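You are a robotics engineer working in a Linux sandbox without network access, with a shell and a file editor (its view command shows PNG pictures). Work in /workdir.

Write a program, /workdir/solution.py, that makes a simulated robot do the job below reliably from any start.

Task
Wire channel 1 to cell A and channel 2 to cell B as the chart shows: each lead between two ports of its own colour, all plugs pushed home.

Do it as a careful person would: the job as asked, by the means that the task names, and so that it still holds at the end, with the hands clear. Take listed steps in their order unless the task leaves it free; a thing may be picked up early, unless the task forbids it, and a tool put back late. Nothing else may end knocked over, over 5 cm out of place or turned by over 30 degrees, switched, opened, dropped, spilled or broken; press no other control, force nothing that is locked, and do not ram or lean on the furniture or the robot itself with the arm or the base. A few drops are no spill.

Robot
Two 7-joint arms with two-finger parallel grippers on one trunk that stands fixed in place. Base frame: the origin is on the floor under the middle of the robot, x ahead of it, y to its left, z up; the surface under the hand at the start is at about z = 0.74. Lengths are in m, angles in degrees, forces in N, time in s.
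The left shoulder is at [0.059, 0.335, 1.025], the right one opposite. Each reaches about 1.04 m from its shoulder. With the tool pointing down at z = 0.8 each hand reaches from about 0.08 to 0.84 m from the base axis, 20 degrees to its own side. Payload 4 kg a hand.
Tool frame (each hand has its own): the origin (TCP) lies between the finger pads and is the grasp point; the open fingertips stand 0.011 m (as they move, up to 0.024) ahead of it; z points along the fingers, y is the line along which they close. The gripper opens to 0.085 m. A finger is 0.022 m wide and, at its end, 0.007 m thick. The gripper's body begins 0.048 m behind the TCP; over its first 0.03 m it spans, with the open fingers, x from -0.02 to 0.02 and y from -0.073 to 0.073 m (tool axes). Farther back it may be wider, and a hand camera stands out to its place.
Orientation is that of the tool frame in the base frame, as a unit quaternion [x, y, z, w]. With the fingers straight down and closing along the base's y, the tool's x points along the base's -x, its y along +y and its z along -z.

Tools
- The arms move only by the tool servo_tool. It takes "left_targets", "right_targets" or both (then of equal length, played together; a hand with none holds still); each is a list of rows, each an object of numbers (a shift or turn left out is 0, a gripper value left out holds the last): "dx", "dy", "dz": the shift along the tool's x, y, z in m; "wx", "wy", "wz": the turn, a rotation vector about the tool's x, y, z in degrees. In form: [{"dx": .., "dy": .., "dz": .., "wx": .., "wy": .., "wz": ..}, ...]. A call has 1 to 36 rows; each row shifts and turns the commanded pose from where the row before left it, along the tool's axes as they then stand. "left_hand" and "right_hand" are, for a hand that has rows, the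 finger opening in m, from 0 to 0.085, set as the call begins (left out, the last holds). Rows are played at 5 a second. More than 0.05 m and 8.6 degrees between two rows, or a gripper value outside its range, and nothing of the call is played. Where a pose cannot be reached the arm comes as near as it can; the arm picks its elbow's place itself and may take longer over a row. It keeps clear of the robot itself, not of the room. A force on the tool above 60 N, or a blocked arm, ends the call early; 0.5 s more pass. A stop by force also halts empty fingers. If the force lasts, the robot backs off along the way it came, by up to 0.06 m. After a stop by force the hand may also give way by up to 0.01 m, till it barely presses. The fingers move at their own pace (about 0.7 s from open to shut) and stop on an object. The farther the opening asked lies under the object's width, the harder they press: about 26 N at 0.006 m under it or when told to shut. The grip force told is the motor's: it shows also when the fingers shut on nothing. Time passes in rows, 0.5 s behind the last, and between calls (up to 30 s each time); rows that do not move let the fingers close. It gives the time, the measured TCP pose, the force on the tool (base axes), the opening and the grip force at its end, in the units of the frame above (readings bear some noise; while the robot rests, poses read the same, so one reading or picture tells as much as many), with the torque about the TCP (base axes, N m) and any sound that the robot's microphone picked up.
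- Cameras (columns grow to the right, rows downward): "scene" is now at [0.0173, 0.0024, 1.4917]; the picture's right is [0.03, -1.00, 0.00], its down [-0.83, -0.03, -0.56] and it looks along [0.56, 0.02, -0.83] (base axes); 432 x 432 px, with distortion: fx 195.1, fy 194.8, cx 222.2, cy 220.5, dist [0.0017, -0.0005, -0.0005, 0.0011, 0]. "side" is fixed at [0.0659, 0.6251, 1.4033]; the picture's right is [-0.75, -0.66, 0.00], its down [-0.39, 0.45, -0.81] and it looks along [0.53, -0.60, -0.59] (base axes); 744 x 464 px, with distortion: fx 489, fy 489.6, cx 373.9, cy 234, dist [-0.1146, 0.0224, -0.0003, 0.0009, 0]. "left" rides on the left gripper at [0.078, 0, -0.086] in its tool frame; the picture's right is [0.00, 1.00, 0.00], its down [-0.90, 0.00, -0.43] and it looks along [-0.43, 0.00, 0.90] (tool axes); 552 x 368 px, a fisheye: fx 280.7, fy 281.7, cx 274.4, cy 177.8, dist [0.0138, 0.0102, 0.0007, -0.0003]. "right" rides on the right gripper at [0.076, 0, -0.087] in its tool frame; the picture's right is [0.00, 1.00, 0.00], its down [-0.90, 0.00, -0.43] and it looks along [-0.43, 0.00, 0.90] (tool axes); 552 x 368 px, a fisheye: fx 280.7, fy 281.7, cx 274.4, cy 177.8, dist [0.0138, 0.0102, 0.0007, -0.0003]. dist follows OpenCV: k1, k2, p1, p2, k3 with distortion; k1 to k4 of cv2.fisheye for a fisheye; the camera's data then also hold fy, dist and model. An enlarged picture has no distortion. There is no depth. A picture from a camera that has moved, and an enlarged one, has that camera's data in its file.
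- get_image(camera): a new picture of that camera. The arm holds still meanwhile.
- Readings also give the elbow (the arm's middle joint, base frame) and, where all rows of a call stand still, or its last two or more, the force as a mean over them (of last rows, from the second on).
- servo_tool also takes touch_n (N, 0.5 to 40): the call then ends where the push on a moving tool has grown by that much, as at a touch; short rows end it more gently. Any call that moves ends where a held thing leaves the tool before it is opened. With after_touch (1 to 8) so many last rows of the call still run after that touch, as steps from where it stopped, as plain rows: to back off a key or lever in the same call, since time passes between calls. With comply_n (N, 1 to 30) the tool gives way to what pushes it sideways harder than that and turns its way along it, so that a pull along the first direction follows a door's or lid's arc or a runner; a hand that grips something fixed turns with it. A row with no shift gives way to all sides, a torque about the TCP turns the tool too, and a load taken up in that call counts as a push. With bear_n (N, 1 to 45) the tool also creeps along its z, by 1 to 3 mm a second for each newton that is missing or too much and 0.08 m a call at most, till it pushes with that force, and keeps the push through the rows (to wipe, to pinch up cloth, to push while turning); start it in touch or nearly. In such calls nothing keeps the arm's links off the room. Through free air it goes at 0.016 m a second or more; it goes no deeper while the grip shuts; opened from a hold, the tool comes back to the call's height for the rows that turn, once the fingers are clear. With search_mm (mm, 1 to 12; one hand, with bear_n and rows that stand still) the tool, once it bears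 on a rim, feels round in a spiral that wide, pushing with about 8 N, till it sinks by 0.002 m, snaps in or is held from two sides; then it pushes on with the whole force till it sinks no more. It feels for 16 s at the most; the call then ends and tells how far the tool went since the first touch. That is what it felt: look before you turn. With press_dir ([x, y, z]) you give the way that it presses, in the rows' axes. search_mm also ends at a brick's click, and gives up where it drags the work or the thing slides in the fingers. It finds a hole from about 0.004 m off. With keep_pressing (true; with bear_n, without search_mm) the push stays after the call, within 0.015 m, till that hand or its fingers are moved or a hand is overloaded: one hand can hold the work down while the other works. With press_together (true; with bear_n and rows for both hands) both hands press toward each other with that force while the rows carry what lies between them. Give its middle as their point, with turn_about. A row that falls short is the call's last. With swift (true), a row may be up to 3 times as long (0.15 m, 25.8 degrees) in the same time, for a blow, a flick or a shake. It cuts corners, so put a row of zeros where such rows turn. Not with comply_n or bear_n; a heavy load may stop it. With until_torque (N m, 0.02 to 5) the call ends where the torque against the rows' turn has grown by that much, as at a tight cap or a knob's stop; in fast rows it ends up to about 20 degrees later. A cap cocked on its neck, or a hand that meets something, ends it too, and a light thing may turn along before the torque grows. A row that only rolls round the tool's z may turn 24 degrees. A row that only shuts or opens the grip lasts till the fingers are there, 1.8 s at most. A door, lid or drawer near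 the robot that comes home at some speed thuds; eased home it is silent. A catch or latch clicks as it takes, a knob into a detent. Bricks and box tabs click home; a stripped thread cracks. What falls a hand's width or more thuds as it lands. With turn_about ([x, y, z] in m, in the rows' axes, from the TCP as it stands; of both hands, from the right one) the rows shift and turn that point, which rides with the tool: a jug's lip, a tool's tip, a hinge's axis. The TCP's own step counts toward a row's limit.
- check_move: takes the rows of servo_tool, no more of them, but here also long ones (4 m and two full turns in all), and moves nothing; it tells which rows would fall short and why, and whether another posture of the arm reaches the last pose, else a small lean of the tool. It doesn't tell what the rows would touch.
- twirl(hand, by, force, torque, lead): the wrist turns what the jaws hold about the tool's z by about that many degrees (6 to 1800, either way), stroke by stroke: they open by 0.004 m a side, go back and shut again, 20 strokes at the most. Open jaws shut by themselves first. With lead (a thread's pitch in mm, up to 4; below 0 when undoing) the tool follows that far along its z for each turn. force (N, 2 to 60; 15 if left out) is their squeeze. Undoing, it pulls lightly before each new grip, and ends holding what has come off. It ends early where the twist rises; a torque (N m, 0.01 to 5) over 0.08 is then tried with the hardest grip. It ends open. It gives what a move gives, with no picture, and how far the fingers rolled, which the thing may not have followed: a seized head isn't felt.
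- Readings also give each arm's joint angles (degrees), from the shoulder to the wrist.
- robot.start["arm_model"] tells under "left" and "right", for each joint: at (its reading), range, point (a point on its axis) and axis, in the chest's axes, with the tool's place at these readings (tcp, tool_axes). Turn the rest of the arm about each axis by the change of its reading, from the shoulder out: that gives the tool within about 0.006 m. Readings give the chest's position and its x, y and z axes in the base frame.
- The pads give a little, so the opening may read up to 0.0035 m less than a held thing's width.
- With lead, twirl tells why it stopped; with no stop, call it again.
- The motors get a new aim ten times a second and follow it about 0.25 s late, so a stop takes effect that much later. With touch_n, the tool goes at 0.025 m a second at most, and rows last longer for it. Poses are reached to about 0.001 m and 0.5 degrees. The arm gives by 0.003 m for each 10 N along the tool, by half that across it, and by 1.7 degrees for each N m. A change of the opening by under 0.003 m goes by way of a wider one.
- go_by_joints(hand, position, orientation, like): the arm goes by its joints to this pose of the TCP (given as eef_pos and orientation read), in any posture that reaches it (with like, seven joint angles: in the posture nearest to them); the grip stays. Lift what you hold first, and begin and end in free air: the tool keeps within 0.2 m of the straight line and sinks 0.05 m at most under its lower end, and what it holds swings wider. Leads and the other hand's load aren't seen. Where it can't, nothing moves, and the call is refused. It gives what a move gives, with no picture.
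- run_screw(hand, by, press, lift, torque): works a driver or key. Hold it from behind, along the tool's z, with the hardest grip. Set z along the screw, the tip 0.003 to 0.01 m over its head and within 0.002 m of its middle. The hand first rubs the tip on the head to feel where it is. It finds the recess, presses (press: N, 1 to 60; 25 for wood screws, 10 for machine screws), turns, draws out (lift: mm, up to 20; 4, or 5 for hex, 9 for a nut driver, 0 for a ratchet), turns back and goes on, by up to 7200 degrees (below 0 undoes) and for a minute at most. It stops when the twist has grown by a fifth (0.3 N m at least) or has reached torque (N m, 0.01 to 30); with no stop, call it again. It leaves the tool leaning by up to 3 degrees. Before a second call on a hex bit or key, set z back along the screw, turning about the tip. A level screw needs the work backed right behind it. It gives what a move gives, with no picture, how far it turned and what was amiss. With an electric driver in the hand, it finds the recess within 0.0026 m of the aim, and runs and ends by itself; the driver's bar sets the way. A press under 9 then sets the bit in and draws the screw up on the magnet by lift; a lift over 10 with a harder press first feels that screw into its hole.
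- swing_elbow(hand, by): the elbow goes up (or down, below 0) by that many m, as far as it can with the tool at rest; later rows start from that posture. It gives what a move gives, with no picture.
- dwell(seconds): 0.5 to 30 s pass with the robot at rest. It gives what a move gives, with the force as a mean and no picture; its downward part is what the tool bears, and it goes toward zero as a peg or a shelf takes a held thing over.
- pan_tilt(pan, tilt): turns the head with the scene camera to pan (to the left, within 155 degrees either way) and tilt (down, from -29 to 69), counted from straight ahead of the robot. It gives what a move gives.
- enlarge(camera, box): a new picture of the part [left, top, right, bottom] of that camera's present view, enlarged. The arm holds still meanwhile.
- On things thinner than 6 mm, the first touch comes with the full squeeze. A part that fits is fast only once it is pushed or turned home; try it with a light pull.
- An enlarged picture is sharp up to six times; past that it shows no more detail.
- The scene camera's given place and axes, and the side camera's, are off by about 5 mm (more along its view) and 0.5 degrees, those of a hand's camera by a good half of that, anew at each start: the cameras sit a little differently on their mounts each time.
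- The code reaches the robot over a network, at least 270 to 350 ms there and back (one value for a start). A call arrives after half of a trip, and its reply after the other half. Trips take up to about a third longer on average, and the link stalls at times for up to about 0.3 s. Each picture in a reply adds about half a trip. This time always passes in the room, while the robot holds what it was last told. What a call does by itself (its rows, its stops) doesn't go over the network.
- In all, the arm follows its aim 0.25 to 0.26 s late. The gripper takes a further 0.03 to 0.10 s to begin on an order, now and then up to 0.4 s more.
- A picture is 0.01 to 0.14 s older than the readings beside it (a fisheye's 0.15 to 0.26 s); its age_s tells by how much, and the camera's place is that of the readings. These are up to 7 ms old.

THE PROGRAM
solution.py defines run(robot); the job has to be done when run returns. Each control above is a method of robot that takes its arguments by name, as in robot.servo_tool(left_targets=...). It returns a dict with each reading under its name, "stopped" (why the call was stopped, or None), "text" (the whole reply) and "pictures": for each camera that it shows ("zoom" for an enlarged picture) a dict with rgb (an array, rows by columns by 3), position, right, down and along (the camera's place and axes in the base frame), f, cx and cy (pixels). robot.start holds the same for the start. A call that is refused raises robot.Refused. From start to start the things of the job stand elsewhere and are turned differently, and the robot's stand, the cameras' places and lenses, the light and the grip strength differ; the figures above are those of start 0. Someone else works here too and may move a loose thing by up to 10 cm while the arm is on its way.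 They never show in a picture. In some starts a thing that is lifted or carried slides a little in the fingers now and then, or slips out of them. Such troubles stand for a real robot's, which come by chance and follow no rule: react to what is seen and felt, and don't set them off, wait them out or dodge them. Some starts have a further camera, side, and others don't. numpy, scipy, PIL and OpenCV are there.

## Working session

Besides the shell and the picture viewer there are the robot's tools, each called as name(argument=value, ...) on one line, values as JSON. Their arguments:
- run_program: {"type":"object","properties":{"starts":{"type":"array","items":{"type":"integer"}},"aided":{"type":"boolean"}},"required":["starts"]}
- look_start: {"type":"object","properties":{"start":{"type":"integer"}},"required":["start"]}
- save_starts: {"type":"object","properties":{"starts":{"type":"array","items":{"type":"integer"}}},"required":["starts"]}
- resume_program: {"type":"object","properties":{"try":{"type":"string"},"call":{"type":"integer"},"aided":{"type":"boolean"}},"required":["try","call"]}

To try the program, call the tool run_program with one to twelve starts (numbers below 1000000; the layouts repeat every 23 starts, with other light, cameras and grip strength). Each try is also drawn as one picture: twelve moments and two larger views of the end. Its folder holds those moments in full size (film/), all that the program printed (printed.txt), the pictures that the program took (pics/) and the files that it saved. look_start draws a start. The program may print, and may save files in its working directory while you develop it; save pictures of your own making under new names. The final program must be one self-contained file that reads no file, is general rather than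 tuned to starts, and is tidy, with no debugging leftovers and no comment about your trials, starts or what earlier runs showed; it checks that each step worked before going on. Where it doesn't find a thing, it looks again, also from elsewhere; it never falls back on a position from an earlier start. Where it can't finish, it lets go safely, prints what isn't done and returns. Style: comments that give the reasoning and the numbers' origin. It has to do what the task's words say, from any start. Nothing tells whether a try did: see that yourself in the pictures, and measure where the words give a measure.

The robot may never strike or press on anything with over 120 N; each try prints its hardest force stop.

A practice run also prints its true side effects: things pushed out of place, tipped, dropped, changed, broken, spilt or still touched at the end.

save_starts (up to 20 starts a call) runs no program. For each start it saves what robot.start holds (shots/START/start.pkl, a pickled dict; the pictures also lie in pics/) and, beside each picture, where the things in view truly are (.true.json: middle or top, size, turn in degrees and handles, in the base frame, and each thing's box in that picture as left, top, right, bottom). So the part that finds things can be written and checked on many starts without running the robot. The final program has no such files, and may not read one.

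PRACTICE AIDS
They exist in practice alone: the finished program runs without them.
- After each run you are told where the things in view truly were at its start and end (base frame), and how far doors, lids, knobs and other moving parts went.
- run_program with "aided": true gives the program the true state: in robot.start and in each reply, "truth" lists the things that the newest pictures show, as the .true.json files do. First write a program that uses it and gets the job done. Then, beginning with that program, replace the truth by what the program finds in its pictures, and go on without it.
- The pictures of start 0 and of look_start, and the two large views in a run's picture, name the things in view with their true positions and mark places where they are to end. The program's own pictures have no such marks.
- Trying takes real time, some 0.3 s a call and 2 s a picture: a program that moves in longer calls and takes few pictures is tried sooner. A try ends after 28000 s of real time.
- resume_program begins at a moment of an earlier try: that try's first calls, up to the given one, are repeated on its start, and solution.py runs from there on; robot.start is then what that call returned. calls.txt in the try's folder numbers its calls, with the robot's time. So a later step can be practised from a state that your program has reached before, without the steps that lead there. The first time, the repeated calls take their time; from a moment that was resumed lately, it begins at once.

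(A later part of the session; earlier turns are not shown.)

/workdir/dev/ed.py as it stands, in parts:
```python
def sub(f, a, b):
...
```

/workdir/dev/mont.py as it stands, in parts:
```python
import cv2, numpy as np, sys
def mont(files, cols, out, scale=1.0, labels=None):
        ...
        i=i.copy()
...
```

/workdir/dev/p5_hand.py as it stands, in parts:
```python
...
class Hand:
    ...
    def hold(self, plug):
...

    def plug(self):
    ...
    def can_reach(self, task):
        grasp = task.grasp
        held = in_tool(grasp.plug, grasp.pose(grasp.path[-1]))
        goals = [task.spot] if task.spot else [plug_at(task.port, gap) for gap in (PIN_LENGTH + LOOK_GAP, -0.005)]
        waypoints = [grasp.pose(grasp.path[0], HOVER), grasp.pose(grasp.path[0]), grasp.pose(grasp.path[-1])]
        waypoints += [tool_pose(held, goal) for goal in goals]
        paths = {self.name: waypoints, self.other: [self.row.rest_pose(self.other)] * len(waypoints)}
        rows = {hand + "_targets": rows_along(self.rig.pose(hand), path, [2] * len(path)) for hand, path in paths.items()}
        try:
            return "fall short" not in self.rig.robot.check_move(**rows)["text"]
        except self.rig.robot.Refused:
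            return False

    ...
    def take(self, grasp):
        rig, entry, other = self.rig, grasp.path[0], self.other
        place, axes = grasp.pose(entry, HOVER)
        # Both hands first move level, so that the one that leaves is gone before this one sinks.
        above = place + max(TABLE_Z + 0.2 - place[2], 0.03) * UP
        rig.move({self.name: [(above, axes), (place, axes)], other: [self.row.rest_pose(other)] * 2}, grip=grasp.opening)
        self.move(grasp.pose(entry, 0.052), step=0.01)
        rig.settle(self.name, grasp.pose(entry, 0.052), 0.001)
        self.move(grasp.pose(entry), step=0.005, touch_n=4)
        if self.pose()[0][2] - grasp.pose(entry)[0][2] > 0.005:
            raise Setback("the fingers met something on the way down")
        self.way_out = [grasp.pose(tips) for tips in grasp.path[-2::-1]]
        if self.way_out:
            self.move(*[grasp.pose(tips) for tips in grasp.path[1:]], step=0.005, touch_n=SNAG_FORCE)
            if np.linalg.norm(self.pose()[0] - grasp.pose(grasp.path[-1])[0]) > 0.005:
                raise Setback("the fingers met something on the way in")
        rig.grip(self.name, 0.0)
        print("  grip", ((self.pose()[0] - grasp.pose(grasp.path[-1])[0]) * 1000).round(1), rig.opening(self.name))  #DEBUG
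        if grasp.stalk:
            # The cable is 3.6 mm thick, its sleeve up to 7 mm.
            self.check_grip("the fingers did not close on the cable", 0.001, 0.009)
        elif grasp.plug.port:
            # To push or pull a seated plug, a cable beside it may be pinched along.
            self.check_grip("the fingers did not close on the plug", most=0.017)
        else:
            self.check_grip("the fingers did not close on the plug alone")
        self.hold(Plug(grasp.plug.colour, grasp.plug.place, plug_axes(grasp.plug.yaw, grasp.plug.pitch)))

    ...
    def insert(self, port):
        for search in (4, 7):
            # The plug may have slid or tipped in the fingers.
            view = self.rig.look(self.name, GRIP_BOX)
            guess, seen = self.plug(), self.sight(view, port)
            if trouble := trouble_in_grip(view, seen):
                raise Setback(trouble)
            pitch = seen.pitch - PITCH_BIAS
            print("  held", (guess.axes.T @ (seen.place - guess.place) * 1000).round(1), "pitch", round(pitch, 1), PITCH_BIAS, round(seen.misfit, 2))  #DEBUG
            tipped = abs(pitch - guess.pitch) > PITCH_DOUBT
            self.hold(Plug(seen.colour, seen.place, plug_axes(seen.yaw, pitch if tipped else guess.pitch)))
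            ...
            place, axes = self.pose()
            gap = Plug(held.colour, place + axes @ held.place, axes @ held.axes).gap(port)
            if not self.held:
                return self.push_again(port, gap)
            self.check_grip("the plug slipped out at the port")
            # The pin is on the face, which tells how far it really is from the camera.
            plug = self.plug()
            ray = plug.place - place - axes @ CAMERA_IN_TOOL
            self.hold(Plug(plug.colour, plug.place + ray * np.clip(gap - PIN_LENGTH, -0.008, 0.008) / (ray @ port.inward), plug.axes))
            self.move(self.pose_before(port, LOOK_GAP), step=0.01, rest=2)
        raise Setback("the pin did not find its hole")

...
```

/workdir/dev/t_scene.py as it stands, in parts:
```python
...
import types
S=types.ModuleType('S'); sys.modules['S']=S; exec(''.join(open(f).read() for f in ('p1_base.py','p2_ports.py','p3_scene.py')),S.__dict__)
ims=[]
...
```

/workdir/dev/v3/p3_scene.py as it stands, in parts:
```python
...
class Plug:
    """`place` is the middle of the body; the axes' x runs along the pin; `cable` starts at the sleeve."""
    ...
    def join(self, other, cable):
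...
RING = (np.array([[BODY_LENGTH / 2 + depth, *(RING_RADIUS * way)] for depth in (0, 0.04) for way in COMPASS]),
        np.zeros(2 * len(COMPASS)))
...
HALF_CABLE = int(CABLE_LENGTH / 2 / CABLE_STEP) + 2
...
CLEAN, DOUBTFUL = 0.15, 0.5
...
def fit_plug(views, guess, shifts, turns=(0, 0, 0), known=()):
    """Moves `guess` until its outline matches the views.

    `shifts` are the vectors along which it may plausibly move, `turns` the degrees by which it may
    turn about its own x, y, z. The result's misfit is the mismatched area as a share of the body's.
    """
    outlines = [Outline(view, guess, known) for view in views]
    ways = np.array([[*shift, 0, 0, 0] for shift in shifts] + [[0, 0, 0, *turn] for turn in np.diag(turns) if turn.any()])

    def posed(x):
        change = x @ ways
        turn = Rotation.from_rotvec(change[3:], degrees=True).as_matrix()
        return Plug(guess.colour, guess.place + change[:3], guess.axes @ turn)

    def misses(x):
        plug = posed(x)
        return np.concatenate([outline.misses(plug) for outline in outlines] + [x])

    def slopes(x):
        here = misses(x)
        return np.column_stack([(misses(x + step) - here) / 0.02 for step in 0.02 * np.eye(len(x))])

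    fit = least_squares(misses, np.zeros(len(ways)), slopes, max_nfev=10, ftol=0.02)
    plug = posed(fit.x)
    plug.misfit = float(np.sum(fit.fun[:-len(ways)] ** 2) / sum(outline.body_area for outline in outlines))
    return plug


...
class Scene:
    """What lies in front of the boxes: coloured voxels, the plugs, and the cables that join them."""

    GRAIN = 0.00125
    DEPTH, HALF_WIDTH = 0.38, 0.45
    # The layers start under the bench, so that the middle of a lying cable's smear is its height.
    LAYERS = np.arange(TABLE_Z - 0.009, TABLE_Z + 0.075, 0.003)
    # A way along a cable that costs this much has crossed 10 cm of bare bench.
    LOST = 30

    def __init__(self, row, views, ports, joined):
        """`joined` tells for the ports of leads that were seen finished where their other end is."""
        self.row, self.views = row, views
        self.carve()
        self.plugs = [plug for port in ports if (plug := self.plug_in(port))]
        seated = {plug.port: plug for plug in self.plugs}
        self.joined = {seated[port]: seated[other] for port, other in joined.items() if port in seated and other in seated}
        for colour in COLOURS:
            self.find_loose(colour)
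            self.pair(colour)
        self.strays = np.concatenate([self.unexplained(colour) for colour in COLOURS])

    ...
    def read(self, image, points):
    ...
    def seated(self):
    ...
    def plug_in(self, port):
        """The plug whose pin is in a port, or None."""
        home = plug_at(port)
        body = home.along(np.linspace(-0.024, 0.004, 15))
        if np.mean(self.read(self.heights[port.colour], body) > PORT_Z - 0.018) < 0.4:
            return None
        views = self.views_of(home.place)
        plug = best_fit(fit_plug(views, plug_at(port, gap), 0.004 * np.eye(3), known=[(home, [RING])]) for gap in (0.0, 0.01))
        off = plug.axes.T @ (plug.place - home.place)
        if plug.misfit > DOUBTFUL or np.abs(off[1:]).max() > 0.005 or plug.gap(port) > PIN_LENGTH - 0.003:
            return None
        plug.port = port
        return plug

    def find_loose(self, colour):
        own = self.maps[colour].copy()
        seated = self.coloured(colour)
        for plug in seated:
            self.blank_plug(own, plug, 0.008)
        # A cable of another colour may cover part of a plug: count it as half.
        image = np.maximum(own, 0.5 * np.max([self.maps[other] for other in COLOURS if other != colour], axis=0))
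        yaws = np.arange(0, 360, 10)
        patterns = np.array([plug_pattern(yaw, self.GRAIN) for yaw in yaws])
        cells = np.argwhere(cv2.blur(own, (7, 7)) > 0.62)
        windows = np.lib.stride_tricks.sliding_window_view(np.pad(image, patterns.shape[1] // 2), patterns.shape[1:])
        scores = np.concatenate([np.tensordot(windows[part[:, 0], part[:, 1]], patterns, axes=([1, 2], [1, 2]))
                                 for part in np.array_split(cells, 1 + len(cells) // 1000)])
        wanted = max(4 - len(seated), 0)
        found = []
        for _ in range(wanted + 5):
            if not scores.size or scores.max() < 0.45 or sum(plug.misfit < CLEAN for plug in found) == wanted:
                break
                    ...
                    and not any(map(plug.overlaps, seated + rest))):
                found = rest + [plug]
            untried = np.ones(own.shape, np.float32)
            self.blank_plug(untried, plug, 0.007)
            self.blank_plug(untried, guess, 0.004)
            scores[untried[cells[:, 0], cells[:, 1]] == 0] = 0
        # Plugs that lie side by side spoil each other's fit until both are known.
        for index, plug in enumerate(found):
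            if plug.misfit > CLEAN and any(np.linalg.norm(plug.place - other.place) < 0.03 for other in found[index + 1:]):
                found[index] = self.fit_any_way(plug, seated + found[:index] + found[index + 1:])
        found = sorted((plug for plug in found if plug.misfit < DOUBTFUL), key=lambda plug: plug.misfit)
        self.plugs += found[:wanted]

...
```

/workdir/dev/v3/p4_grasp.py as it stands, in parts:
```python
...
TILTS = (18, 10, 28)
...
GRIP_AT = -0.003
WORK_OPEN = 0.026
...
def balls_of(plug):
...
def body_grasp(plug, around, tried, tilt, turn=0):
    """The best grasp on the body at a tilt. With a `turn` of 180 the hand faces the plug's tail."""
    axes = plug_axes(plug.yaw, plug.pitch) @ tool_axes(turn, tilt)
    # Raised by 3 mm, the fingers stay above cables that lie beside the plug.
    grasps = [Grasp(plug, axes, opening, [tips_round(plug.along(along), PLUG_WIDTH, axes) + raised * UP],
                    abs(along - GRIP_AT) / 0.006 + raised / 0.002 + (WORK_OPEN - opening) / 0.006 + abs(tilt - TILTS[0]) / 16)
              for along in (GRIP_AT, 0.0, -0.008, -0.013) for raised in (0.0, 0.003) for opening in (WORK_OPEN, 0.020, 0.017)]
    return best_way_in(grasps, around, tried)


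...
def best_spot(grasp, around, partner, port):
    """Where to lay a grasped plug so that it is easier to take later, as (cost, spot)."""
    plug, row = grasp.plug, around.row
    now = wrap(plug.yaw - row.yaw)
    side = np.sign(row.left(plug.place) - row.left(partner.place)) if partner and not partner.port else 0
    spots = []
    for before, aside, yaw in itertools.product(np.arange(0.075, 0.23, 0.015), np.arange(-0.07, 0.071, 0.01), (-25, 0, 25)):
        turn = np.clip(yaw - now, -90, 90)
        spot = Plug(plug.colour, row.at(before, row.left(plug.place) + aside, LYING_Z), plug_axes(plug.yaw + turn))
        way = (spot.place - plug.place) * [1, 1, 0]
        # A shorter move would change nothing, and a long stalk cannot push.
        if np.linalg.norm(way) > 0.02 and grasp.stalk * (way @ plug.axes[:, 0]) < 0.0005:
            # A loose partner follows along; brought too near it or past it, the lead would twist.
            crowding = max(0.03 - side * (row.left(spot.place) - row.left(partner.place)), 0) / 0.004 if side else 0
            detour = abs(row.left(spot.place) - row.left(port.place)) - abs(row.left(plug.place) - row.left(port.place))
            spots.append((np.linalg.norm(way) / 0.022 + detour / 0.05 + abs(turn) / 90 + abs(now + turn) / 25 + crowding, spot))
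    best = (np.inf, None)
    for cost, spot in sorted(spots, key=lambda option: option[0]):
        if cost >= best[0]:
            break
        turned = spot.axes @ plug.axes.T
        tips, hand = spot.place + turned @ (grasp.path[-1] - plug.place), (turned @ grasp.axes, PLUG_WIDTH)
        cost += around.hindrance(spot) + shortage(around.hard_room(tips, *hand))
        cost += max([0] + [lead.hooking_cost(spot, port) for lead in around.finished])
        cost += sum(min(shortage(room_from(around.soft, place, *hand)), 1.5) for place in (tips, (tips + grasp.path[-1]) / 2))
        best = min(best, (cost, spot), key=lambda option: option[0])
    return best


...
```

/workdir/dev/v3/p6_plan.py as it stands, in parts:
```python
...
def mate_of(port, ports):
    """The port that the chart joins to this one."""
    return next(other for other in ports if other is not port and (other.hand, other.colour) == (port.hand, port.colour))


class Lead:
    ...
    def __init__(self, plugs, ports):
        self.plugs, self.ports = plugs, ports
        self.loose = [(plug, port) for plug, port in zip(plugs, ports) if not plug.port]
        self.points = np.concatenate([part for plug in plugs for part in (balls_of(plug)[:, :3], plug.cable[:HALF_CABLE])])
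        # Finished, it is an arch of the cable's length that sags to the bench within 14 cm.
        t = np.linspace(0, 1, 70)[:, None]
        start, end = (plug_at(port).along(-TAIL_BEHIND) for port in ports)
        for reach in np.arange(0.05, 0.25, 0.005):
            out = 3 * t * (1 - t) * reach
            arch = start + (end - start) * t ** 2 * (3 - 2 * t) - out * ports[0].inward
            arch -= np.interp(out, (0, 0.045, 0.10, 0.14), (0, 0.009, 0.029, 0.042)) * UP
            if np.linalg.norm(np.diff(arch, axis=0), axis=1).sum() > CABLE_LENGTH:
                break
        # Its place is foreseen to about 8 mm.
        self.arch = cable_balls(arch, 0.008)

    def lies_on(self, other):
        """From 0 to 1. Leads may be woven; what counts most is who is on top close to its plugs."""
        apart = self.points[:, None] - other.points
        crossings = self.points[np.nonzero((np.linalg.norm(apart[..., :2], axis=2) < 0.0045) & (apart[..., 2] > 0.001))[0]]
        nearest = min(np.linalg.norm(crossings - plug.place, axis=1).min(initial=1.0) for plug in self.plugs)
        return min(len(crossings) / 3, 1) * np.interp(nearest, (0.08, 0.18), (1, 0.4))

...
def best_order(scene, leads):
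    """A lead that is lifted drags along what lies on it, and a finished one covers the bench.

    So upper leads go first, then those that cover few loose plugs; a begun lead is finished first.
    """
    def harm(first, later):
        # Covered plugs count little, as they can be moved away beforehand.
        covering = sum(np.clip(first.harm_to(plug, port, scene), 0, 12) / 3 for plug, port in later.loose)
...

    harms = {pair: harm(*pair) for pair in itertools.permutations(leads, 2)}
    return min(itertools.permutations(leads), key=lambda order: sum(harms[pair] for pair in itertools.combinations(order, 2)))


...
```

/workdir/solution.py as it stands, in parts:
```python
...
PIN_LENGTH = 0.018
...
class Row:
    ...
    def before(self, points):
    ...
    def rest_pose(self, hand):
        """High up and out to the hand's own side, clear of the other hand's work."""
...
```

```bash
cd /workdir/dev && cp ../solution.py /tmp/before.py && python3 - <<'E'
from ed import sub
sub('p3_scene.py','''    ways = np.array([[*shift, 0, 0, 0] for shift in shifts] + [[0, 0, 0, *turn] for turn in np.diag(turns) if turn.any()])''',
'''    ways = np.array([[*shift, 0, 0, 0] for shift in shifts]
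                    + [[0, 0, 0, *turn] for turn in np.diag(turns) if turn.any()])''')
sub('p3_scene.py','''        self.joined = {seated[port]: seated[other] for port, other in joined.items() if port in seated and other in seated}''',
'''        self.joined = {seated[port]: seated[other] for port, other in joined.items()
                       if port in seated and other in seated}''')
sub('p3_scene.py','''known=[(home, [RING])]) for gap in (0.0, 0.01))''','''known=[(home, [RING])])
                        for gap in (0.0, 0.01))''')
sub('p3_scene.py','''            if plug.misfit > CLEAN and any(np.linalg.norm(plug.place - other.place) < 0.03 for other in found[index + 1:]):''',
'''            if plug.misfit > CLEAN and any(np.linalg.norm(plug.place - other.place) < 0.03
                                           for other in found[index + 1:]):''')
sub('p4_grasp.py','''(WORK_OPEN - opening) / 0.006 + abs(tilt - TILTS[0]) / 16)
              for along in (GRIP_AT, 0.0, -0.008, -0.013) for raised in (0.0, 0.003) for opening in (WORK_OPEN, 0.020, 0.017)]''',
'''(WORK_OPEN - opening) / 0.006
                    + abs(tilt - TILTS[0]) / 16)
              for along in (GRIP_AT, 0.0, -0.008, -0.013) for raised in (0.0, 0.003)
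              for opening in (WORK_OPEN, 0.020, 0.017)]''')
sub('p4_grasp.py','''np.arange(-0.07, 0.071, 0.01), (-25, 0, 25)):''','''np.arange(-0.07, 0.071, 0.01),
                                                (-25, 0, 25)):''')
sub('p4_grasp.py','''    spots = []
    for before, aside, yaw''','''    spots = []
    # From 75 mm before the faces on, a plug's pin is clear of the seated plugs, which are 40 mm long.
    for before, aside, yaw''')
sub('p4_grasp.py','''+ abs(turn) / 90 + abs(now + turn) / 25 + crowding, spot))''','''+ abs(turn) / 90 + abs(now + turn) / 25
                          + crowding, spot))''')
sub('p4_grasp.py','''1.5) for place in (tips, (tips + grasp.path[-1]) / 2))''','''1.5)
                    for place in (tips, (tips + grasp.path[-1]) / 2))''')
sub('p5_hand.py','''[2] * len(path)) for hand, path in paths.items()}''','''[2] * len(path))
                for hand, path in paths.items()}''')
sub('p5_hand.py','''other: [self.row.rest_pose(other)] * 2}, grip=grasp.opening)''','''other: [self.row.rest_pose(other)] * 2},
                 grip=grasp.opening)
        # From here down the fingers may meet things, so the last 52 mm go straight and by touch.''')
sub('p5_hand.py','''            self.hold(Plug(plug.colour, plug.place + ray * np.clip(gap - PIN_LENGTH, -0.008, 0.008) / (ray @ port.inward), plug.axes))''',
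'''            farther = ray * np.clip(gap - PIN_LENGTH, -0.008, 0.008) / (ray @ port.inward)
            self.hold(Plug(plug.colour, plug.place + farther, plug.axes))''')
sub('p5_hand.py','''        for search in (4, 7):
''','''        # The aim is good to about 2 mm, so a 4 mm spiral does as a rule; a second, wider one follows.
        for search in (4, 7):
''')
sub('p6_plan.py','''    return next(other for other in ports if other is not port and (other.hand, other.colour) == (port.hand, port.colour))''',
'''    return next(other for other in ports
                if other is not port and (other.hand, other.colour) == (port.hand, port.colour))''')
sub('p6_plan.py','''np.concatenate([part for plug in plugs for part in (balls_of(plug)[:, :3], plug.cable[:HALF_CABLE])])''',
'''np.concatenate([part for plug in plugs
                                      for part in (balls_of(plug)[:, :3], plug.cable[:HALF_CABLE])])''')
sub('p6_plan.py','''        crossings = self.points[np.nonzero((np.linalg.norm(apart[..., :2], axis=2) < 0.0045) & (apart[..., 2] > 0.001))[0]]''',
'''        # Where two cables cross, some of their points are less than a step apart as seen from above.
        above = (np.linalg.norm(apart[..., :2], axis=2) < 0.0045) & (apart[..., 2] > 0.001)
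        crossings = self.points[np.nonzero(above)[0]]''')
sub('p6_plan.py','''    return min(itertools.permutations(leads), key=lambda order: sum(harms[pair] for pair in itertools.combinations(order, 2)))''',
'''    return min(itertools.permutations(leads),
               key=lambda order: sum(harms[pair] for pair in itertools.combinations(order, 2)))''')
sub('p3_scene.py','''    GRAIN = 0.00125
    DEPTH''','''    # The maps have three cells to a cable's thickness, and reach 17 cm beyond the outer ports.
    GRAIN = 0.00125
    DEPTH''')
sub('p3_scene.py','''        cells = np.argwhere(cv2.blur(own, (7, 7)) > 0.62)''','''        # A plug's body fills a square of seven cells, a cable less than half of it.
        cells = np.argwhere(cv2.blur(own, (7, 7)) > 0.62)''')
E
./build.sh && awk 'length>120' ../solution.py | wc -l; python3 - <<'E'
import ast,difflib
a,b=(ast.unparse(ast.parse(open(f).read())).split('\n') for f in ('/tmp/before.py','/workdir/solution.py'))
print('\n'.join(l for l in difflib.unified_diff(a,b,lineterm='',n=0)))
E
grep -n -i -E 'debug|start[0-9]|truth|run [0-9]|trial|pickle|imwrite' ../solution.py; md5sum ../solution.py; cp ../solution.py final_a.py.txt
```

```text
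1679 ../solution.py
0
--- 
+++ 
@@ -1133 +1133,2 @@
-            self.hold(Plug(plug.colour, plug.place + ray * np.clip(gap - PIN_LENGTH, -0.008, 0.008) / (ray @ port.inward), plug.axes))
+            farther = ray * np.clip(gap - PIN_LENGTH, -0.008, 0.008) / (ray @ port.inward)
+            self.hold(Plug(plug.colour, plug.place + farther, plug.axes))
@@ -1200 +1201,2 @@
-        crossings = self.points[np.nonzero((np.linalg.norm(apart[..., :2], axis=2) < 0.0045) & (apart[..., 2] > 0.001))[0]]
+        above = (np.linalg.norm(apart[..., :2], axis=2) < 0.0045) & (apart[..., 2] > 0.001)
+        crossings = self.points[np.nonzero(above)[0]]
33b8e4022d91b60ba1f50b6abcdaded5  ../solution.py
```

run_program(starts=[4600,4603,4605,4606,4607,4609,4611,4613,4614,4615,4621,4622])

```text
start 4600: the program ran to its end; ended at 761 s after 391 calls; force stops 0; side effects: none; picture: runs/015_start4600/film.png
truly, at the start (base frame, m): red patch lead middle [0.456, -0.055, 0.745]; red banana plug middle [0.536, 0.013, 0.746], turned -64.0 degrees; red banana plug middle [0.56, -0.005, 0.746], turned -57.0 degrees; green patch lead middle [0.45, 0.352, 0.743]; green banana plug middle [0.562, 0.341, 0.746], turned -107.0 degrees; green banana plug middle [0.55, 0.301, 0.746], turned -107.0 degrees; yellow patch lead middle [0.459, -0.068, 0.743]; yellow banana plug middle [0.581, -0.081, 0.746], turned -100.0 degrees; yellow banana plug middle [0.547, -0.116, 0.746], turned -99.0 degrees; red patch lead middle [0.395, 0.221, 0.743]; red banana plug middle [0.509, 0.228, 0.746], turned -97.0 degrees; red banana plug middle [0.501, 0.187, 0.746], turned -95.0 degrees; green patch lead middle [0.385, -0.178, 0.743]; green banana plug middle [0.498, -0.174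, 0.746], turned -98.0 degrees; green banana plug middle [0.492, -0.215, 0.746], turned -99.0 degrees; yellow patch lead middle [0.465, 0.161, 0.743]
truly, at the end (base frame, m): red patch lead middle [0.528, -0.11, 0.77]; red banana plug middle [0.608, 0.012, 0.785], turned -90.0 degrees; red banana plug middle [0.608, -0.229, 0.785], turned -90.0 degrees; green patch lead middle [0.503, 0.178, 0.764]; green banana plug middle [0.608, 0.235, 0.785], turned -90.0 degrees; green banana plug middle [0.608, 0.12, 0.785], turned -90.0 degrees; yellow patch lead middle [0.506, -0.115, 0.763]; yellow banana plug middle [0.608, -0.072, 0.785], turned -90.0 degrees; yellow banana plug middle [0.609, -0.187, 0.785], turned -90.0 degrees; red patch lead middle [0.521, 0.193, 0.762]; red banana plug middle [0.608, 0.277, 0.785], turned -90.0 degrees; red banana plug middle [0.608, 0.162, 0.785], turned -90.0 degrees; green patch lead middle [0.507, -0.104, 0.763]; green banana plug middle [0.608, -0.03, 0.785], turned -90.0 degrees; green banana plug middle [0.608, -0.145, 0.785], turned -89.0 degrees; yellow patch lead middle [0.521, 0.198, 0.77]
Trying again, as the fingers met something on the way in.
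Trying again, as the fingers met something on the way down.
All twelve plugs are home.

start 4603: the program ran to its end; ended at 697 s after 344 calls; force stops 0; side effects: none; picture: runs/015_start4603/film.png
truly, at the start (base frame, m): red patch lead middle [0.396, -0.02, 0.743]; red banana plug middle [0.506, 0.006, 0.746], turned -85.0 degrees; red banana plug middle [0.507, -0.037, 0.746], turned -88.0 degrees; green patch lead middle [0.411, 0.286, 0.743]; green banana plug middle [0.52, 0.316, 0.746], turned -86.0 degrees; green banana plug middle [0.523, 0.274, 0.746], turned -86.0 degrees; yellow patch lead middle [0.386, -0.123, 0.743]; yellow banana plug middle [0.493, -0.087, 0.746], turned -82.0 degrees; yellow banana plug middle [0.499, -0.128, 0.746], turned -82.0 degrees; red patch lead middle [0.456, 0.166, 0.743]; red banana plug middle [0.559, 0.213, 0.746], turned -76.0 degrees; red banana plug middle [0.569, 0.172, 0.746], turned -76.0 degrees; green patch lead middle [0.478, -0.261, 0.743]; green banana plug middle [0.583, -0.221, 0.746], turned -80.0 degrees; green banana plug middle [0.591, -0.262, 0.746], turned -80.0 degrees; yellow patch lead middle [0.422, 0.009, 0.744]
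truly, at the end (base frame, m): red patch lead middle [0.548, -0.08, 0.779]; red banana plug middle [0.608, 0.013, 0.785], turned -92.0 degrees; red banana plug middle [0.608, -0.229, 0.785], turned -91.0 degrees; green patch lead middle [0.504, 0.191, 0.767]; green banana plug middle [0.608, 0.235, 0.785], turned -90.0 degrees; green banana plug middle [0.608, 0.12, 0.785], turned -90.0 degrees; yellow patch lead middle [0.505, -0.135, 0.765]; yellow banana plug middle [0.608, -0.072, 0.785], turned -90.0 degrees; yellow banana plug middle [0.608, -0.187, 0.785], turned -90.0 degrees; red patch lead middle [0.503, 0.21, 0.766]; red banana plug middle [0.608, 0.277, 0.785], turned -90.0 degrees; red banana plug middle [0.608, 0.162, 0.785], turned -90.0 degrees; green patch lead middle [0.503, -0.086, 0.765]; green banana plug middle [0.608, -0.03, 0.785], turned -90.0 degrees; green banana plug middle [0.608, -0.145, 0.785], turned -90.0 degrees; yellow patch lead middle [0.559, 0.163, 0.786]
All twelve plugs are home.

start 4605: the program ran to its end; ended at 665 s after 345 calls; force stops 0; side effects: none; picture: runs/015_start4605/film.png
truly, at the start (base frame, m): red patch lead middle [0.417, -0.079, 0.743]; red banana plug middle [0.525, -0.047, 0.746], turned -84.0 degrees; red banana plug middle [0.529, -0.089, 0.746], turned -84.0 degrees; green patch lead middle [0.414, 0.244, 0.743]; green banana plug middle [0.52, 0.282, 0.746], turned -81.0 degrees; green banana plug middle [0.526, 0.24, 0.746], turned -81.0 degrees; yellow patch lead middle [0.468, -0.136, 0.743]; yellow banana plug middle [0.579, -0.12, 0.746], turned -92.0 degrees; yellow banana plug middle [0.578, -0.162, 0.746], turned -92.0 degrees; red patch lead middle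 [0.431, 0.107, 0.743]; red banana plug middle [0.535, 0.149, 0.746], turned -79.0 degrees; red banana plug middle [0.543, 0.108, 0.746], turned -79.0 degrees; green patch lead middle [0.355, -0.222, 0.742]; green banana plug middle [0.463, -0.19, 0.746], turned -84.0 degrees; green banana plug middle [0.467, -0.232, 0.746], turned -84.0 degrees; yellow patch lead middle [0.455, 0.036, 0.743]
truly, at the end (base frame, m): red patch lead middle [0.521, -0.16, 0.771]; red banana plug middle [0.608, -0.038, 0.785], turned -90.0 degrees; red banana plug middle [0.609, -0.279, 0.785], turned -90.0 degrees; green patch lead middle [0.502, 0.134, 0.77]; green banana plug middle [0.608, 0.185, 0.785], turned -90.0 degrees; green banana plug middle [0.608, 0.07, 0.785], turned -90.0 degrees; yellow patch lead middle [0.506, -0.164, 0.765]; yellow banana plug middle [0.608, -0.122, 0.785], turned -90.0 degrees; yellow banana plug middle [0.608, -0.237, 0.785], turned -90.0 degrees; red patch lead middle [0.505, 0.154, 0.766]; red banana plug middle [0.608, 0.227, 0.785], turned -90.0 degrees; red banana plug middle [0.608, 0.112, 0.785], turned -90.0 degrees; green patch lead middle [0.502, -0.145, 0.769]; green banana plug middle [0.608, -0.08, 0.785], turned -90.0 degrees; green banana plug middle [0.608, -0.195, 0.785], turned -90.0 degrees; yellow patch lead middle [0.521, 0.151, 0.772]
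All twelve plugs are home.

start 4606: the program ran to its end; ended at 924 s after 472 calls; force stops 0; side effects: none; picture: runs/015_start4606/film.png
truly, at the start (base frame, m): red patch lead middle [0.535, 0.02, 0.743]; red banana plug middle [0.647, 0.024, 0.746], turned -99.0 degrees; red banana plug middle [0.641, -0.018, 0.746], turned -99.0 degrees; green patch lead middle [0.519, 0.237, 0.743]; green banana plug middle [0.621, 0.284, 0.746], turned -76.0 degrees; green banana plug middle [0.631, 0.243, 0.746], turned -76.0 degrees; yellow patch lead middle [0.503, -0.088, 0.743]; yellow banana plug middle [0.613, -0.065, 0.746], turned -89.0 degrees; yellow banana plug middle [0.614, -0.107, 0.746], turned -89.0 degrees; red patch lead middle [0.444, 0.106, 0.742]; red banana plug middle [0.555, 0.129, 0.746], turned -88.0 degrees; red banana plug middle [0.555, 0.087, 0.746], turned -89.0 degrees; green patch lead middle [0.502, -0.226, 0.743]; green banana plug middle [0.607, -0.184, 0.746], turned -79.0 degrees; green banana plug middle [0.615, -0.225, 0.746], turned -79.0 degrees; yellow patch lead middle [0.565, 0.131, 0.743]
truly, at the end (base frame, m): red patch lead middle [0.622, -0.107, 0.765]; red banana plug middle [0.708, 0.012, 0.785], turned -90.0 degrees; red banana plug middle [0.708, -0.229, 0.785], turned -90.0 degrees; green patch lead middle [0.605, 0.187, 0.763]; green banana plug middle [0.708, 0.235, 0.785], turned -90.0 degrees; green banana plug middle [0.708, 0.12, 0.785], turned -90.0 degrees; yellow patch lead middle [0.609, -0.105, 0.767]; yellow banana plug middle [0.708, -0.072, 0.785], turned -90.0 degrees; yellow banana plug middle [0.709, -0.187, 0.785], turned -90.0 degrees; red patch lead middle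 [0.611, 0.202, 0.767]; red banana plug middle [0.708, 0.277, 0.785], turned -90.0 degrees; red banana plug middle [0.708, 0.162, 0.785], turned -90.0 degrees; green patch lead middle [0.615, -0.088, 0.778]; green banana plug middle [0.708, -0.03, 0.785], turned -90.0 degrees; green banana plug middle [0.708, -0.145, 0.785], turned -90.0 degrees; yellow patch lead middle [0.622, 0.198, 0.769]
Trying again, as the fingers met something on the way in.
Trying again, as the fingers met something on the way in.
Trying again, as the fingers met something on the way in.
Trying again, as the fingers met something on the way in.
All twelve plugs are home.

start 4607: the program ran to its end; ended at 725 s after 359 calls; force stops 0; side effects: none; picture: runs/015_start4607/film.png
truly, at the start (base frame, m): red patch lead middle [0.57, -0.017, 0.743]; red banana plug middle [0.676, 0.021, 0.746], turned -81.0 degrees; red banana plug middle [0.683, -0.02, 0.746], turned -81.0 degrees; green patch lead middle [0.577, 0.222, 0.743]; green banana plug middle [0.655, 0.303, 0.746], turned -58.0 degrees; green banana plug middle [0.679, 0.268, 0.746], turned -55.0 degrees; yellow patch lead middle [0.517, -0.121, 0.743]; yellow banana plug middle [0.615, -0.065, 0.746], turned -69.0 degrees; yellow banana plug middle [0.627, -0.106, 0.746], turned -74.0 degrees; red patch lead middle [0.525, 0.211, 0.745]; red banana plug middle [0.631, 0.209, 0.748], turned -104.0 degrees; red banana plug middle [0.635, 0.173, 0.746], turned -104.0 degrees; green patch lead middle [0.52, -0.202, 0.743]; green banana plug middle [0.62, -0.151, 0.746], turned -72.0 degrees; green banana plug middle [0.632, -0.189, 0.746], turned -77.0 degrees; yellow patch lead middle [0.532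, 0.114, 0.743]
truly, at the end (base frame, m): red patch lead middle [0.621, -0.107, 0.77]; red banana plug middle [0.708, 0.012, 0.785], turned -90.0 degrees; red banana plug middle [0.708, -0.229, 0.785], turned -90.0 degrees; green patch lead middle [0.604, 0.187, 0.765]; green banana plug middle [0.708, 0.235, 0.785], turned -90.0 degrees; green banana plug middle [0.708, 0.12, 0.785], turned -90.0 degrees; yellow patch lead middle [0.605, -0.12, 0.763]; yellow banana plug middle [0.708, -0.072, 0.785], turned -90.0 degrees; yellow banana plug middle [0.708, -0.187, 0.785], turned -90.0 degrees; red patch lead middle [0.605, 0.206, 0.761]; red banana plug middle [0.708, 0.277, 0.785], turned -89.0 degrees; red banana plug middle [0.708, 0.162, 0.785], turned -90.0 degrees; green patch lead middle [0.606, -0.097, 0.765]; green banana plug middle [0.708, -0.03, 0.785], turned -90.0 degrees; green banana plug middle [0.708, -0.145, 0.785], turned -90.0 degrees; yellow patch lead middle [0.624, 0.193, 0.771]
Trying again, as the fingers met something on the way in.
All twelve plugs are home.

start 4609: the program ran to its end; ended at 737 s after 366 calls; force stops 0; side effects: none; picture: runs/015_start4609/film.png
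truly, at the start (base frame, m): red patch lead middle [0.516, -0.006, 0.743]; red banana plug middle [0.621, 0.036, 0.746], turned -79.0 degrees; red banana plug middle [0.629, -0.005, 0.746], turned -79.0 degrees; green patch lead middle [0.509, 0.283, 0.743]; green banana plug middle [0.617, 0.317, 0.746], turned -83.0 degrees; green banana plug middle [0.622, 0.275, 0.746], turned -83.0 degrees; yellow patch lead middle [0.526, -0.141, 0.743]; yellow banana plug middle [0.615, -0.074, 0.746], turned -63.0 degrees; yellow banana plug middle [0.636, -0.112, 0.746], turned -65.0 degrees; red patch lead middle [0.427, 0.185, 0.743]; red banana plug middle [0.539, 0.203, 0.746], turned -92.0 degrees; red banana plug middle [0.537, 0.161, 0.746], turned -92.0 degrees; green patch lead middle [0.486, -0.165, 0.745]; green banana plug middle [0.599, -0.157, 0.746], turned -96.0 degrees; green banana plug middle [0.591, -0.215, 0.746], turned -106.0 degrees; yellow patch lead middle [0.515, 0.099, 0.743]
truly, at the end (base frame, m): red patch lead middle [0.571, -0.108, 0.77]; red banana plug middle [0.658, 0.012, 0.785], turned -90.0 degrees; red banana plug middle [0.658, -0.229, 0.785], turned -90.0 degrees; green patch lead middle [0.555, 0.191, 0.762]; green banana plug middle [0.658, 0.235, 0.785], turned -90.0 degrees; green banana plug middle [0.658, 0.12, 0.785], turned -90.0 degrees; yellow patch lead middle [0.557, -0.113, 0.764]; yellow banana plug middle [0.658, -0.072, 0.785], turned -90.0 degrees; yellow banana plug middle [0.658, -0.187, 0.785], turned -90.0 degrees; red patch lead middle [0.561, 0.205, 0.763]; red banana plug middle [0.658, 0.277, 0.785], turned -89.0 degrees; red banana plug middle [0.658, 0.162, 0.785], turned -90.0 degrees; green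 patch lead middle [0.553, -0.094, 0.764]; green banana plug middle [0.658, -0.03, 0.785], turned -90.0 degrees; green banana plug middle [0.658, -0.145, 0.785], turned -90.0 degrees; yellow patch lead middle [0.572, 0.197, 0.769]
Trying again, as the fingers met something on the way down.
All twelve plugs are home.

start 4611: the program ran to its end; ended at 969 s after 495 calls; force stops 0; side effects: none; picture: runs/015_start4611/film.png
truly, at the start (base frame, m): red patch lead middle [0.463, -0.033, 0.747]; red banana plug middle [0.574, -0.017, 0.746], turned -97.0 degrees; red banana plug middle [0.569, -0.059, 0.746], turned -97.0 degrees; green patch lead middle [0.407, 0.258, 0.743]; green banana plug middle [0.519, 0.276, 0.746], turned -92.0 degrees; green banana plug middle [0.517, 0.234, 0.746], turned -92.0 degrees; yellow patch lead middle [0.378, -0.062, 0.743]; yellow banana plug middle [0.49, -0.057, 0.746], turned -98.0 degrees; yellow banana plug middle [0.484, -0.098, 0.746], turned -98.0 degrees; red patch lead middle [0.42, 0.086, 0.745]; red banana plug middle [0.508, 0.148, 0.746], turned -68.0 degrees; red banana plug middle [0.524, 0.131, 0.746], turned -58.0 degrees; green patch lead middle [0.36, -0.191, 0.742]; green banana plug middle [0.472, -0.198, 0.746], turned -105.0 degrees; green banana plug middle [0.462, -0.239, 0.746], turned -105.0 degrees; yellow patch lead middle [0.429, 0.056, 0.743]
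truly, at the end (base frame, m): red patch lead middle [0.523, -0.157, 0.771]; red banana plug middle [0.608, -0.038, 0.785], turned -90.0 degrees; red banana plug middle [0.608, -0.279, 0.785], turned -90.0 degrees; green patch lead middle [0.508, 0.133, 0.764]; green banana plug middle [0.608, 0.185, 0.785], turned -90.0 degrees; green banana plug middle [0.608, 0.07, 0.785], turned -90.0 degrees; yellow patch lead middle [0.503, -0.175, 0.765]; yellow banana plug middle [0.608, -0.122, 0.785], turned -90.0 degrees; yellow banana plug middle [0.609, -0.237, 0.785], turned -91.0 degrees; red patch lead middle [0.506, 0.158, 0.762]; red banana plug middle [0.608, 0.227, 0.785], turned -90.0 degrees; red banana plug middle [0.608, 0.112, 0.785], turned -90.0 degrees; green patch lead middle [0.509, -0.144, 0.764]; green banana plug middle [0.608, -0.08, 0.785], turned -90.0 degrees; green banana plug middle [0.608, -0.195, 0.785], turned -90.0 degrees; yellow patch lead middle [0.521, 0.148, 0.769]
Trying again, as the fingers met something on the way down.
Trying again, as the fingers met something on the way in.
Trying again, as held like this the plug cannot be pushed home.
All twelve plugs are home.

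start 4613: the program ran to its end; ended at 969 s after 501 calls; force stops 0; side effects: none; picture: runs/015_start4613/film.png
truly, at the start (base frame, m): red patch lead middle [0.487, 0.06, 0.745]; red banana plug middle [0.592, 0.108, 0.746], turned -80.0 degrees; red banana plug middle [0.601, 0.036, 0.746], turned -89.0 degrees; green patch lead middle [0.521, 0.394, 0.743]; green banana plug middle [0.633, 0.38, 0.746], turned -108.0 degrees; green banana plug middle [0.62, 0.34, 0.746], turned -108.0 degrees; yellow patch lead middle [0.523, 0.039, 0.743]; yellow banana plug middle [0.624, -0.009, 0.746], turned -128.0 degrees; yellow banana plug middle [0.6, -0.043, 0.746], turned -123.0 degrees; red patch lead middle [0.397, 0.175, 0.742]; red banana plug middle [0.51, 0.185, 0.746], turned -96.0 degrees; red banana plug middle [0.505, 0.143, 0.746], turned -96.0 degrees; green patch lead middle [0.441, -0.146, 0.743]; green banana plug middle [0.55, -0.117, 0.746], turned -86.0 degrees; green banana plug middle [0.553, -0.159, 0.746], turned -86.0 degrees; yellow patch lead middle [0.521, 0.25, 0.743]
truly, at the end (base frame, m): red patch lead middle [0.573, -0.058, 0.764]; red banana plug middle [0.658, 0.062, 0.785], turned -90.0 degrees; red banana plug middle [0.658, -0.179, 0.785], turned -90.0 degrees; green patch lead middle [0.553, 0.226, 0.764]; green banana plug middle [0.658, 0.285, 0.785], turned -90.0 degrees; green banana plug middle [0.658, 0.17, 0.785], turned -90.0 degrees; yellow patch lead middle [0.554, -0.068, 0.766]; yellow banana plug middle [0.658, -0.022, 0.785], turned -90.0 degrees; yellow banana plug middle [0.658, -0.137, 0.785], turned -90.0 degrees; red patch lead middle [0.563, 0.239, 0.764]; red banana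 plug middle [0.658, 0.327, 0.785], turned -90.0 degrees; red banana plug middle [0.658, 0.212, 0.785], turned -90.0 degrees; green patch lead middle [0.554, -0.05, 0.764]; green banana plug middle [0.658, 0.02, 0.785], turned -90.0 degrees; green banana plug middle [0.658, -0.095, 0.785], turned -90.0 degrees; yellow patch lead middle [0.577, 0.239, 0.77]
Trying again, as the fingers did not close on the plug alone.
Trying again, as the fingers did not close on the plug alone.
Trying again, as the plug slipped out at the port.
All twelve plugs are home.

start 4614: the program ran to its end; ended at 832 s after 437 calls; force stops 0; side effects: none; picture: runs/015_start4614/film.png
truly, at the start (base frame, m): red patch lead middle [0.445, -0.193, 0.743]; red banana plug middle [0.538, -0.129, 0.746], turned -66.0 degrees; red banana plug middle [0.555, -0.167, 0.746], turned -66.0 degrees; green patch lead middle [0.434, 0.192, 0.743]; green banana plug middle [0.546, 0.176, 0.746], turned -109.0 degrees; green banana plug middle [0.532, 0.136, 0.746], turned -109.0 degrees; yellow patch lead middle [0.395, -0.269, 0.743]; yellow banana plug middle [0.494, -0.216, 0.746], turned -73.0 degrees; yellow banana plug middle [0.507, -0.256, 0.746], turned -73.0 degrees; red patch lead middle [0.458, 0.115, 0.743]; red banana plug middle [0.564, 0.077, 0.746], turned -121.0 degrees; red banana plug middle [0.543, 0.041, 0.746], turned -121.0 degrees; green patch lead middle [0.465, -0.323, 0.743]; green banana plug middle [0.578, -0.313, 0.746], turned -96.0 degrees; green banana plug middle [0.573, -0.355, 0.746], turned -96.0 degrees; yellow patch lead middle [0.473, -0.103, 0.743]
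truly, at the end (base frame, m): red patch lead middle [0.523, -0.263, 0.766]; red banana plug middle [0.608, -0.138, 0.785], turned -89.0 degrees; red banana plug middle [0.608, -0.379, 0.785], turned -90.0 degrees; green patch lead middle [0.506, 0.021, 0.763]; green banana plug middle [0.608, 0.085, 0.785], turned -90.0 degrees; green banana plug middle [0.608, -0.03, 0.785], turned -90.0 degrees; yellow patch lead middle [0.505, -0.286, 0.764]; yellow banana plug middle [0.609, -0.222, 0.785], turned -90.0 degrees; yellow banana plug middle [0.609, -0.337, 0.785], turned -90.0 degrees; red patch lead middle [0.504, 0.072, 0.76]; red banana plug middle [0.608, 0.127, 0.785], turned -90.0 degrees; red banana plug middle [0.608, 0.012, 0.785], turned -90.0 degrees; green patch lead middle [0.511, -0.258, 0.767]; green banana plug middle [0.608, -0.18, 0.785], turned -90.0 degrees; green banana plug middle [0.608, -0.295, 0.785], turned -90.0 degrees; yellow patch lead middle [0.521, 0.046, 0.769]
All twelve plugs are home.

start 4615: the program ran to its end; ended at 880 s after 441 calls; force stops 0; side effects: none; picture: runs/015_start4615/film.png
truly, at the start (base frame, m): red patch lead middle [0.498, -0.022, 0.743]; red banana plug middle [0.61, -0.012, 0.746], turned -96.0 degrees; red banana plug middle [0.606, -0.054, 0.746], turned -96.0 degrees; green patch lead middle [0.526, 0.294, 0.743]; green banana plug middle [0.633, 0.258, 0.746], turned -119.0 degrees; green banana plug middle [0.613, 0.222, 0.746], turned -119.0 degrees; yellow patch lead middle [0.591, -0.165, 0.745]; yellow banana plug middle [0.692, -0.117, 0.746], turned -75.0 degrees; yellow banana plug middle [0.703, -0.158, 0.746], turned -75.0 degrees; red patch lead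 middle [0.56, 0.152, 0.743]; red banana plug middle [0.673, 0.156, 0.746], turned -99.0 degrees; red banana plug middle [0.667, 0.114, 0.746], turned -99.0 degrees; green patch lead middle [0.464, -0.169, 0.742]; green banana plug middle [0.575, -0.149, 0.746], turned -91.0 degrees; green banana plug middle [0.574, -0.191, 0.746], turned -91.0 degrees; yellow patch lead middle [0.573, 0.017, 0.743]
truly, at the end (base frame, m): red patch lead middle [0.62, -0.159, 0.773]; red banana plug middle [0.708, -0.038, 0.785], turned -90.0 degrees; red banana plug middle [0.708, -0.279, 0.785], turned -90.0 degrees; green patch lead middle [0.604, 0.142, 0.767]; green banana plug middle [0.708, 0.185, 0.785], turned -90.0 degrees; green banana plug middle [0.708, 0.071, 0.785], turned -91.0 degrees; yellow patch lead middle [0.603, -0.181, 0.764]; yellow banana plug middle [0.708, -0.122, 0.785], turned -90.0 degrees; yellow banana plug middle [0.709, -0.237, 0.785], turned -90.0 degrees; red patch lead middle [0.603, 0.161, 0.766]; red banana plug middle [0.708, 0.227, 0.785], turned -90.0 degrees; red banana plug middle [0.708, 0.112, 0.785], turned -90.0 degrees; green patch lead middle [0.603, -0.138, 0.764]; green banana plug middle [0.709, -0.08, 0.785], turned -90.0 degrees; green banana plug middle [0.709, -0.195, 0.785], turned -90.0 degrees; yellow patch lead middle [0.621, 0.154, 0.772]
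All twelve plugs are home.

start 4621: the program ran to its end; ended at 729 s after 366 calls; force stops 0; side effects: none; picture: runs/015_start4621/film.png
truly, at the start (base frame, m): red patch lead middle [0.494, 0.046, 0.746]; red banana plug middle [0.604, 0.02, 0.746], turned -114.0 degrees; red banana plug middle [0.584, -0.023, 0.746], turned -116.0 degrees; green patch lead middle [0.517, 0.272, 0.743]; green banana plug middle [0.614, 0.329, 0.746], turned -71.0 degrees; green banana plug middle [0.628, 0.29, 0.746], turned -71.0 degrees; yellow patch lead middle [0.531, -0.106, 0.743]; yellow banana plug middle [0.642, -0.089, 0.746], turned -90.0 degrees; yellow banana plug middle [0.642, -0.131, 0.746], turned -90.0 degrees; red patch lead middle [0.518, 0.179, 0.743]; red banana plug middle [0.628, 0.205, 0.746], turned -88.0 degrees; red banana plug middle [0.63, 0.163, 0.746], turned -88.0 degrees; green patch lead middle [0.426, -0.221, 0.743]; green banana plug middle [0.51, -0.145, 0.746], turned -59.0 degrees; green banana plug middle [0.532, -0.181, 0.746], turned -59.0 degrees; yellow patch lead middle [0.533, 0.061, 0.743]
truly, at the end (base frame, m): red patch lead middle [0.599, -0.079, 0.782]; red banana plug middle [0.658, 0.013, 0.785], turned -91.0 degrees; red banana plug middle [0.658, -0.229, 0.785], turned -91.0 degrees; green patch lead middle [0.555, 0.192, 0.766]; green banana plug middle [0.658, 0.235, 0.785], turned -90.0 degrees; green banana plug middle [0.658, 0.12, 0.785], turned -90.0 degrees; yellow patch lead middle [0.553, -0.126, 0.763]; yellow banana plug middle [0.658, -0.072, 0.785], turned -90.0 degrees; yellow banana plug middle [0.658, -0.187, 0.785], turned -90.0 degrees; red patch lead middle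 [0.554, 0.209, 0.764]; red banana plug middle [0.658, 0.277, 0.785], turned -90.0 degrees; red banana plug middle [0.658, 0.162, 0.785], turned -90.0 degrees; green patch lead middle [0.553, -0.083, 0.765]; green banana plug middle [0.658, -0.03, 0.785], turned -90.0 degrees; green banana plug middle [0.658, -0.145, 0.785], turned -90.0 degrees; yellow patch lead middle [0.608, 0.163, 0.787]
All twelve plugs are home.

start 4622: the program ran to its end; ended at 756 s after 371 calls; force stops 0; side effects: none; picture: runs/015_start4622/film.png
truly, at the start (base frame, m): red patch lead middle [0.479, 0.027, 0.743]; red banana plug middle [0.591, 0.009, 0.746], turned -111.0 degrees; red banana plug middle [0.576, -0.031, 0.746], turned -111.0 degrees; green patch lead middle [0.411, 0.296, 0.742]; green banana plug middle [0.524, 0.287, 0.746], turned -105.0 degrees; green banana plug middle [0.512, 0.246, 0.746], turned -105.0 degrees; yellow patch lead middle [0.45, -0.077, 0.743]; yellow banana plug middle [0.562, -0.089, 0.746], turned -106.0 degrees; yellow banana plug middle [0.55, -0.129, 0.746], turned -106.0 degrees; red patch lead middle [0.507, 0.213, 0.743]; red banana plug middle [0.609, 0.266, 0.746], turned -83.0 degrees; red banana plug middle [0.614, 0.224, 0.746], turned -83.0 degrees; green patch lead middle [0.469, -0.162, 0.743]; green banana plug middle [0.58, -0.185, 0.746], turned -113.0 degrees; green banana plug middle [0.564, -0.224, 0.746], turned -113.0 degrees; yellow patch lead middle [0.52, 0.09, 0.743]
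truly, at the end (base frame, m): red patch lead middle [0.571, -0.107, 0.771]; red banana plug middle [0.658, 0.012, 0.785], turned -90.0 degrees; red banana plug middle [0.658, -0.229, 0.785], turned -90.0 degrees; green patch lead middle [0.554, 0.185, 0.766]; green banana plug middle [0.658, 0.235, 0.785], turned -90.0 degrees; green banana plug middle [0.658, 0.12, 0.785], turned -90.0 degrees; yellow patch lead middle [0.554, -0.126, 0.763]; yellow banana plug middle [0.658, -0.072, 0.785], turned -90.0 degrees; yellow banana plug middle [0.659, -0.187, 0.785], turned -90.0 degrees; red patch lead middle [0.554, 0.212, 0.763]; red banana plug middle [0.658, 0.277, 0.785], turned -90.0 degrees; red banana plug middle [0.658, 0.162, 0.785], turned -90.0 degrees; green patch lead middle [0.552, -0.087, 0.767]; green banana plug middle [0.658, -0.03, 0.785], turned -90.0 degrees; green banana plug middle [0.658, -0.145, 0.785], turned -90.0 degrees; yellow patch lead middle [0.571, 0.198, 0.77]
Trying again, as the lead is caught.
All twelve plugs are home.
```

```bash
cd /workdir/runs/015_start4603 && ls . film | head -40; ls pics | tail -14; cat pics/$(ls pics | grep json | tail -1); tail -8 calls.txt | cut -c1-200
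```

```text
.:
calls.txt
film
film.png
pics
printed.txt
solution.py

film:
00_0s.png
01_26s.png
02_51s.png
03_95s.png
04_130s.png
05_170s.png
06_219s.png
07_282s.png
08_352s.png
09_462s.png
10_575s.png
11_697s.png
374_zoom.json
374_zoom.png
382_zoom.json
382_zoom.png
383_zoom.json
383_zoom.png
385_zoom.json
385_zoom.png
386_zoom.json
386_zoom.png
388_zoom.json
388_zoom.png
389_zoom.json
389_zoom.png
{"position": [0.3997, -0.0274, 1.0998], "right": [-0.0005, 0.981, -0.1942], "down": [0.848, 0.1032, 0.5198], "along": [0.5299, -0.1644, -0.8319], "f": 317.2, "cx": 272.5, "cy": 370.9, "age_s": 0.208}337 689.7 s enlarge
338 690.3 s enlarge
339 692.5 s servo_tool
340 692.9 s enlarge
341 693.4 s enlarge
342 695.7 s servo_tool
343 696.0 s enlarge
344 696.5 s enlarge
```

```bash
cd /workdir/dev && cat > t26.py <<'E'
import sys,glob,json,cv2,numpy as np
from mont import mont
ims=[];lab=[]
for d in sys.argv[1:]:
    fs=sorted(glob.glob(d+'/pics/*_zoom.png'),key=lambda f:int(f.split('/')[-1].split('_')[0]))[-6:]
    pair=[]
    for f in fs[2:4]:   # middle stand of the last survey, left then right hand
        im=cv2.imread(f)[::-1,::-1]
        pair.append(im[60:400])
    ims.append(np.hstack(pair)); lab.append(d[-9:])
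mont(ims,2,'m.png',0.85,lab)
E
python3 t26.py ../runs/015_*
```

```text
(no output)
```

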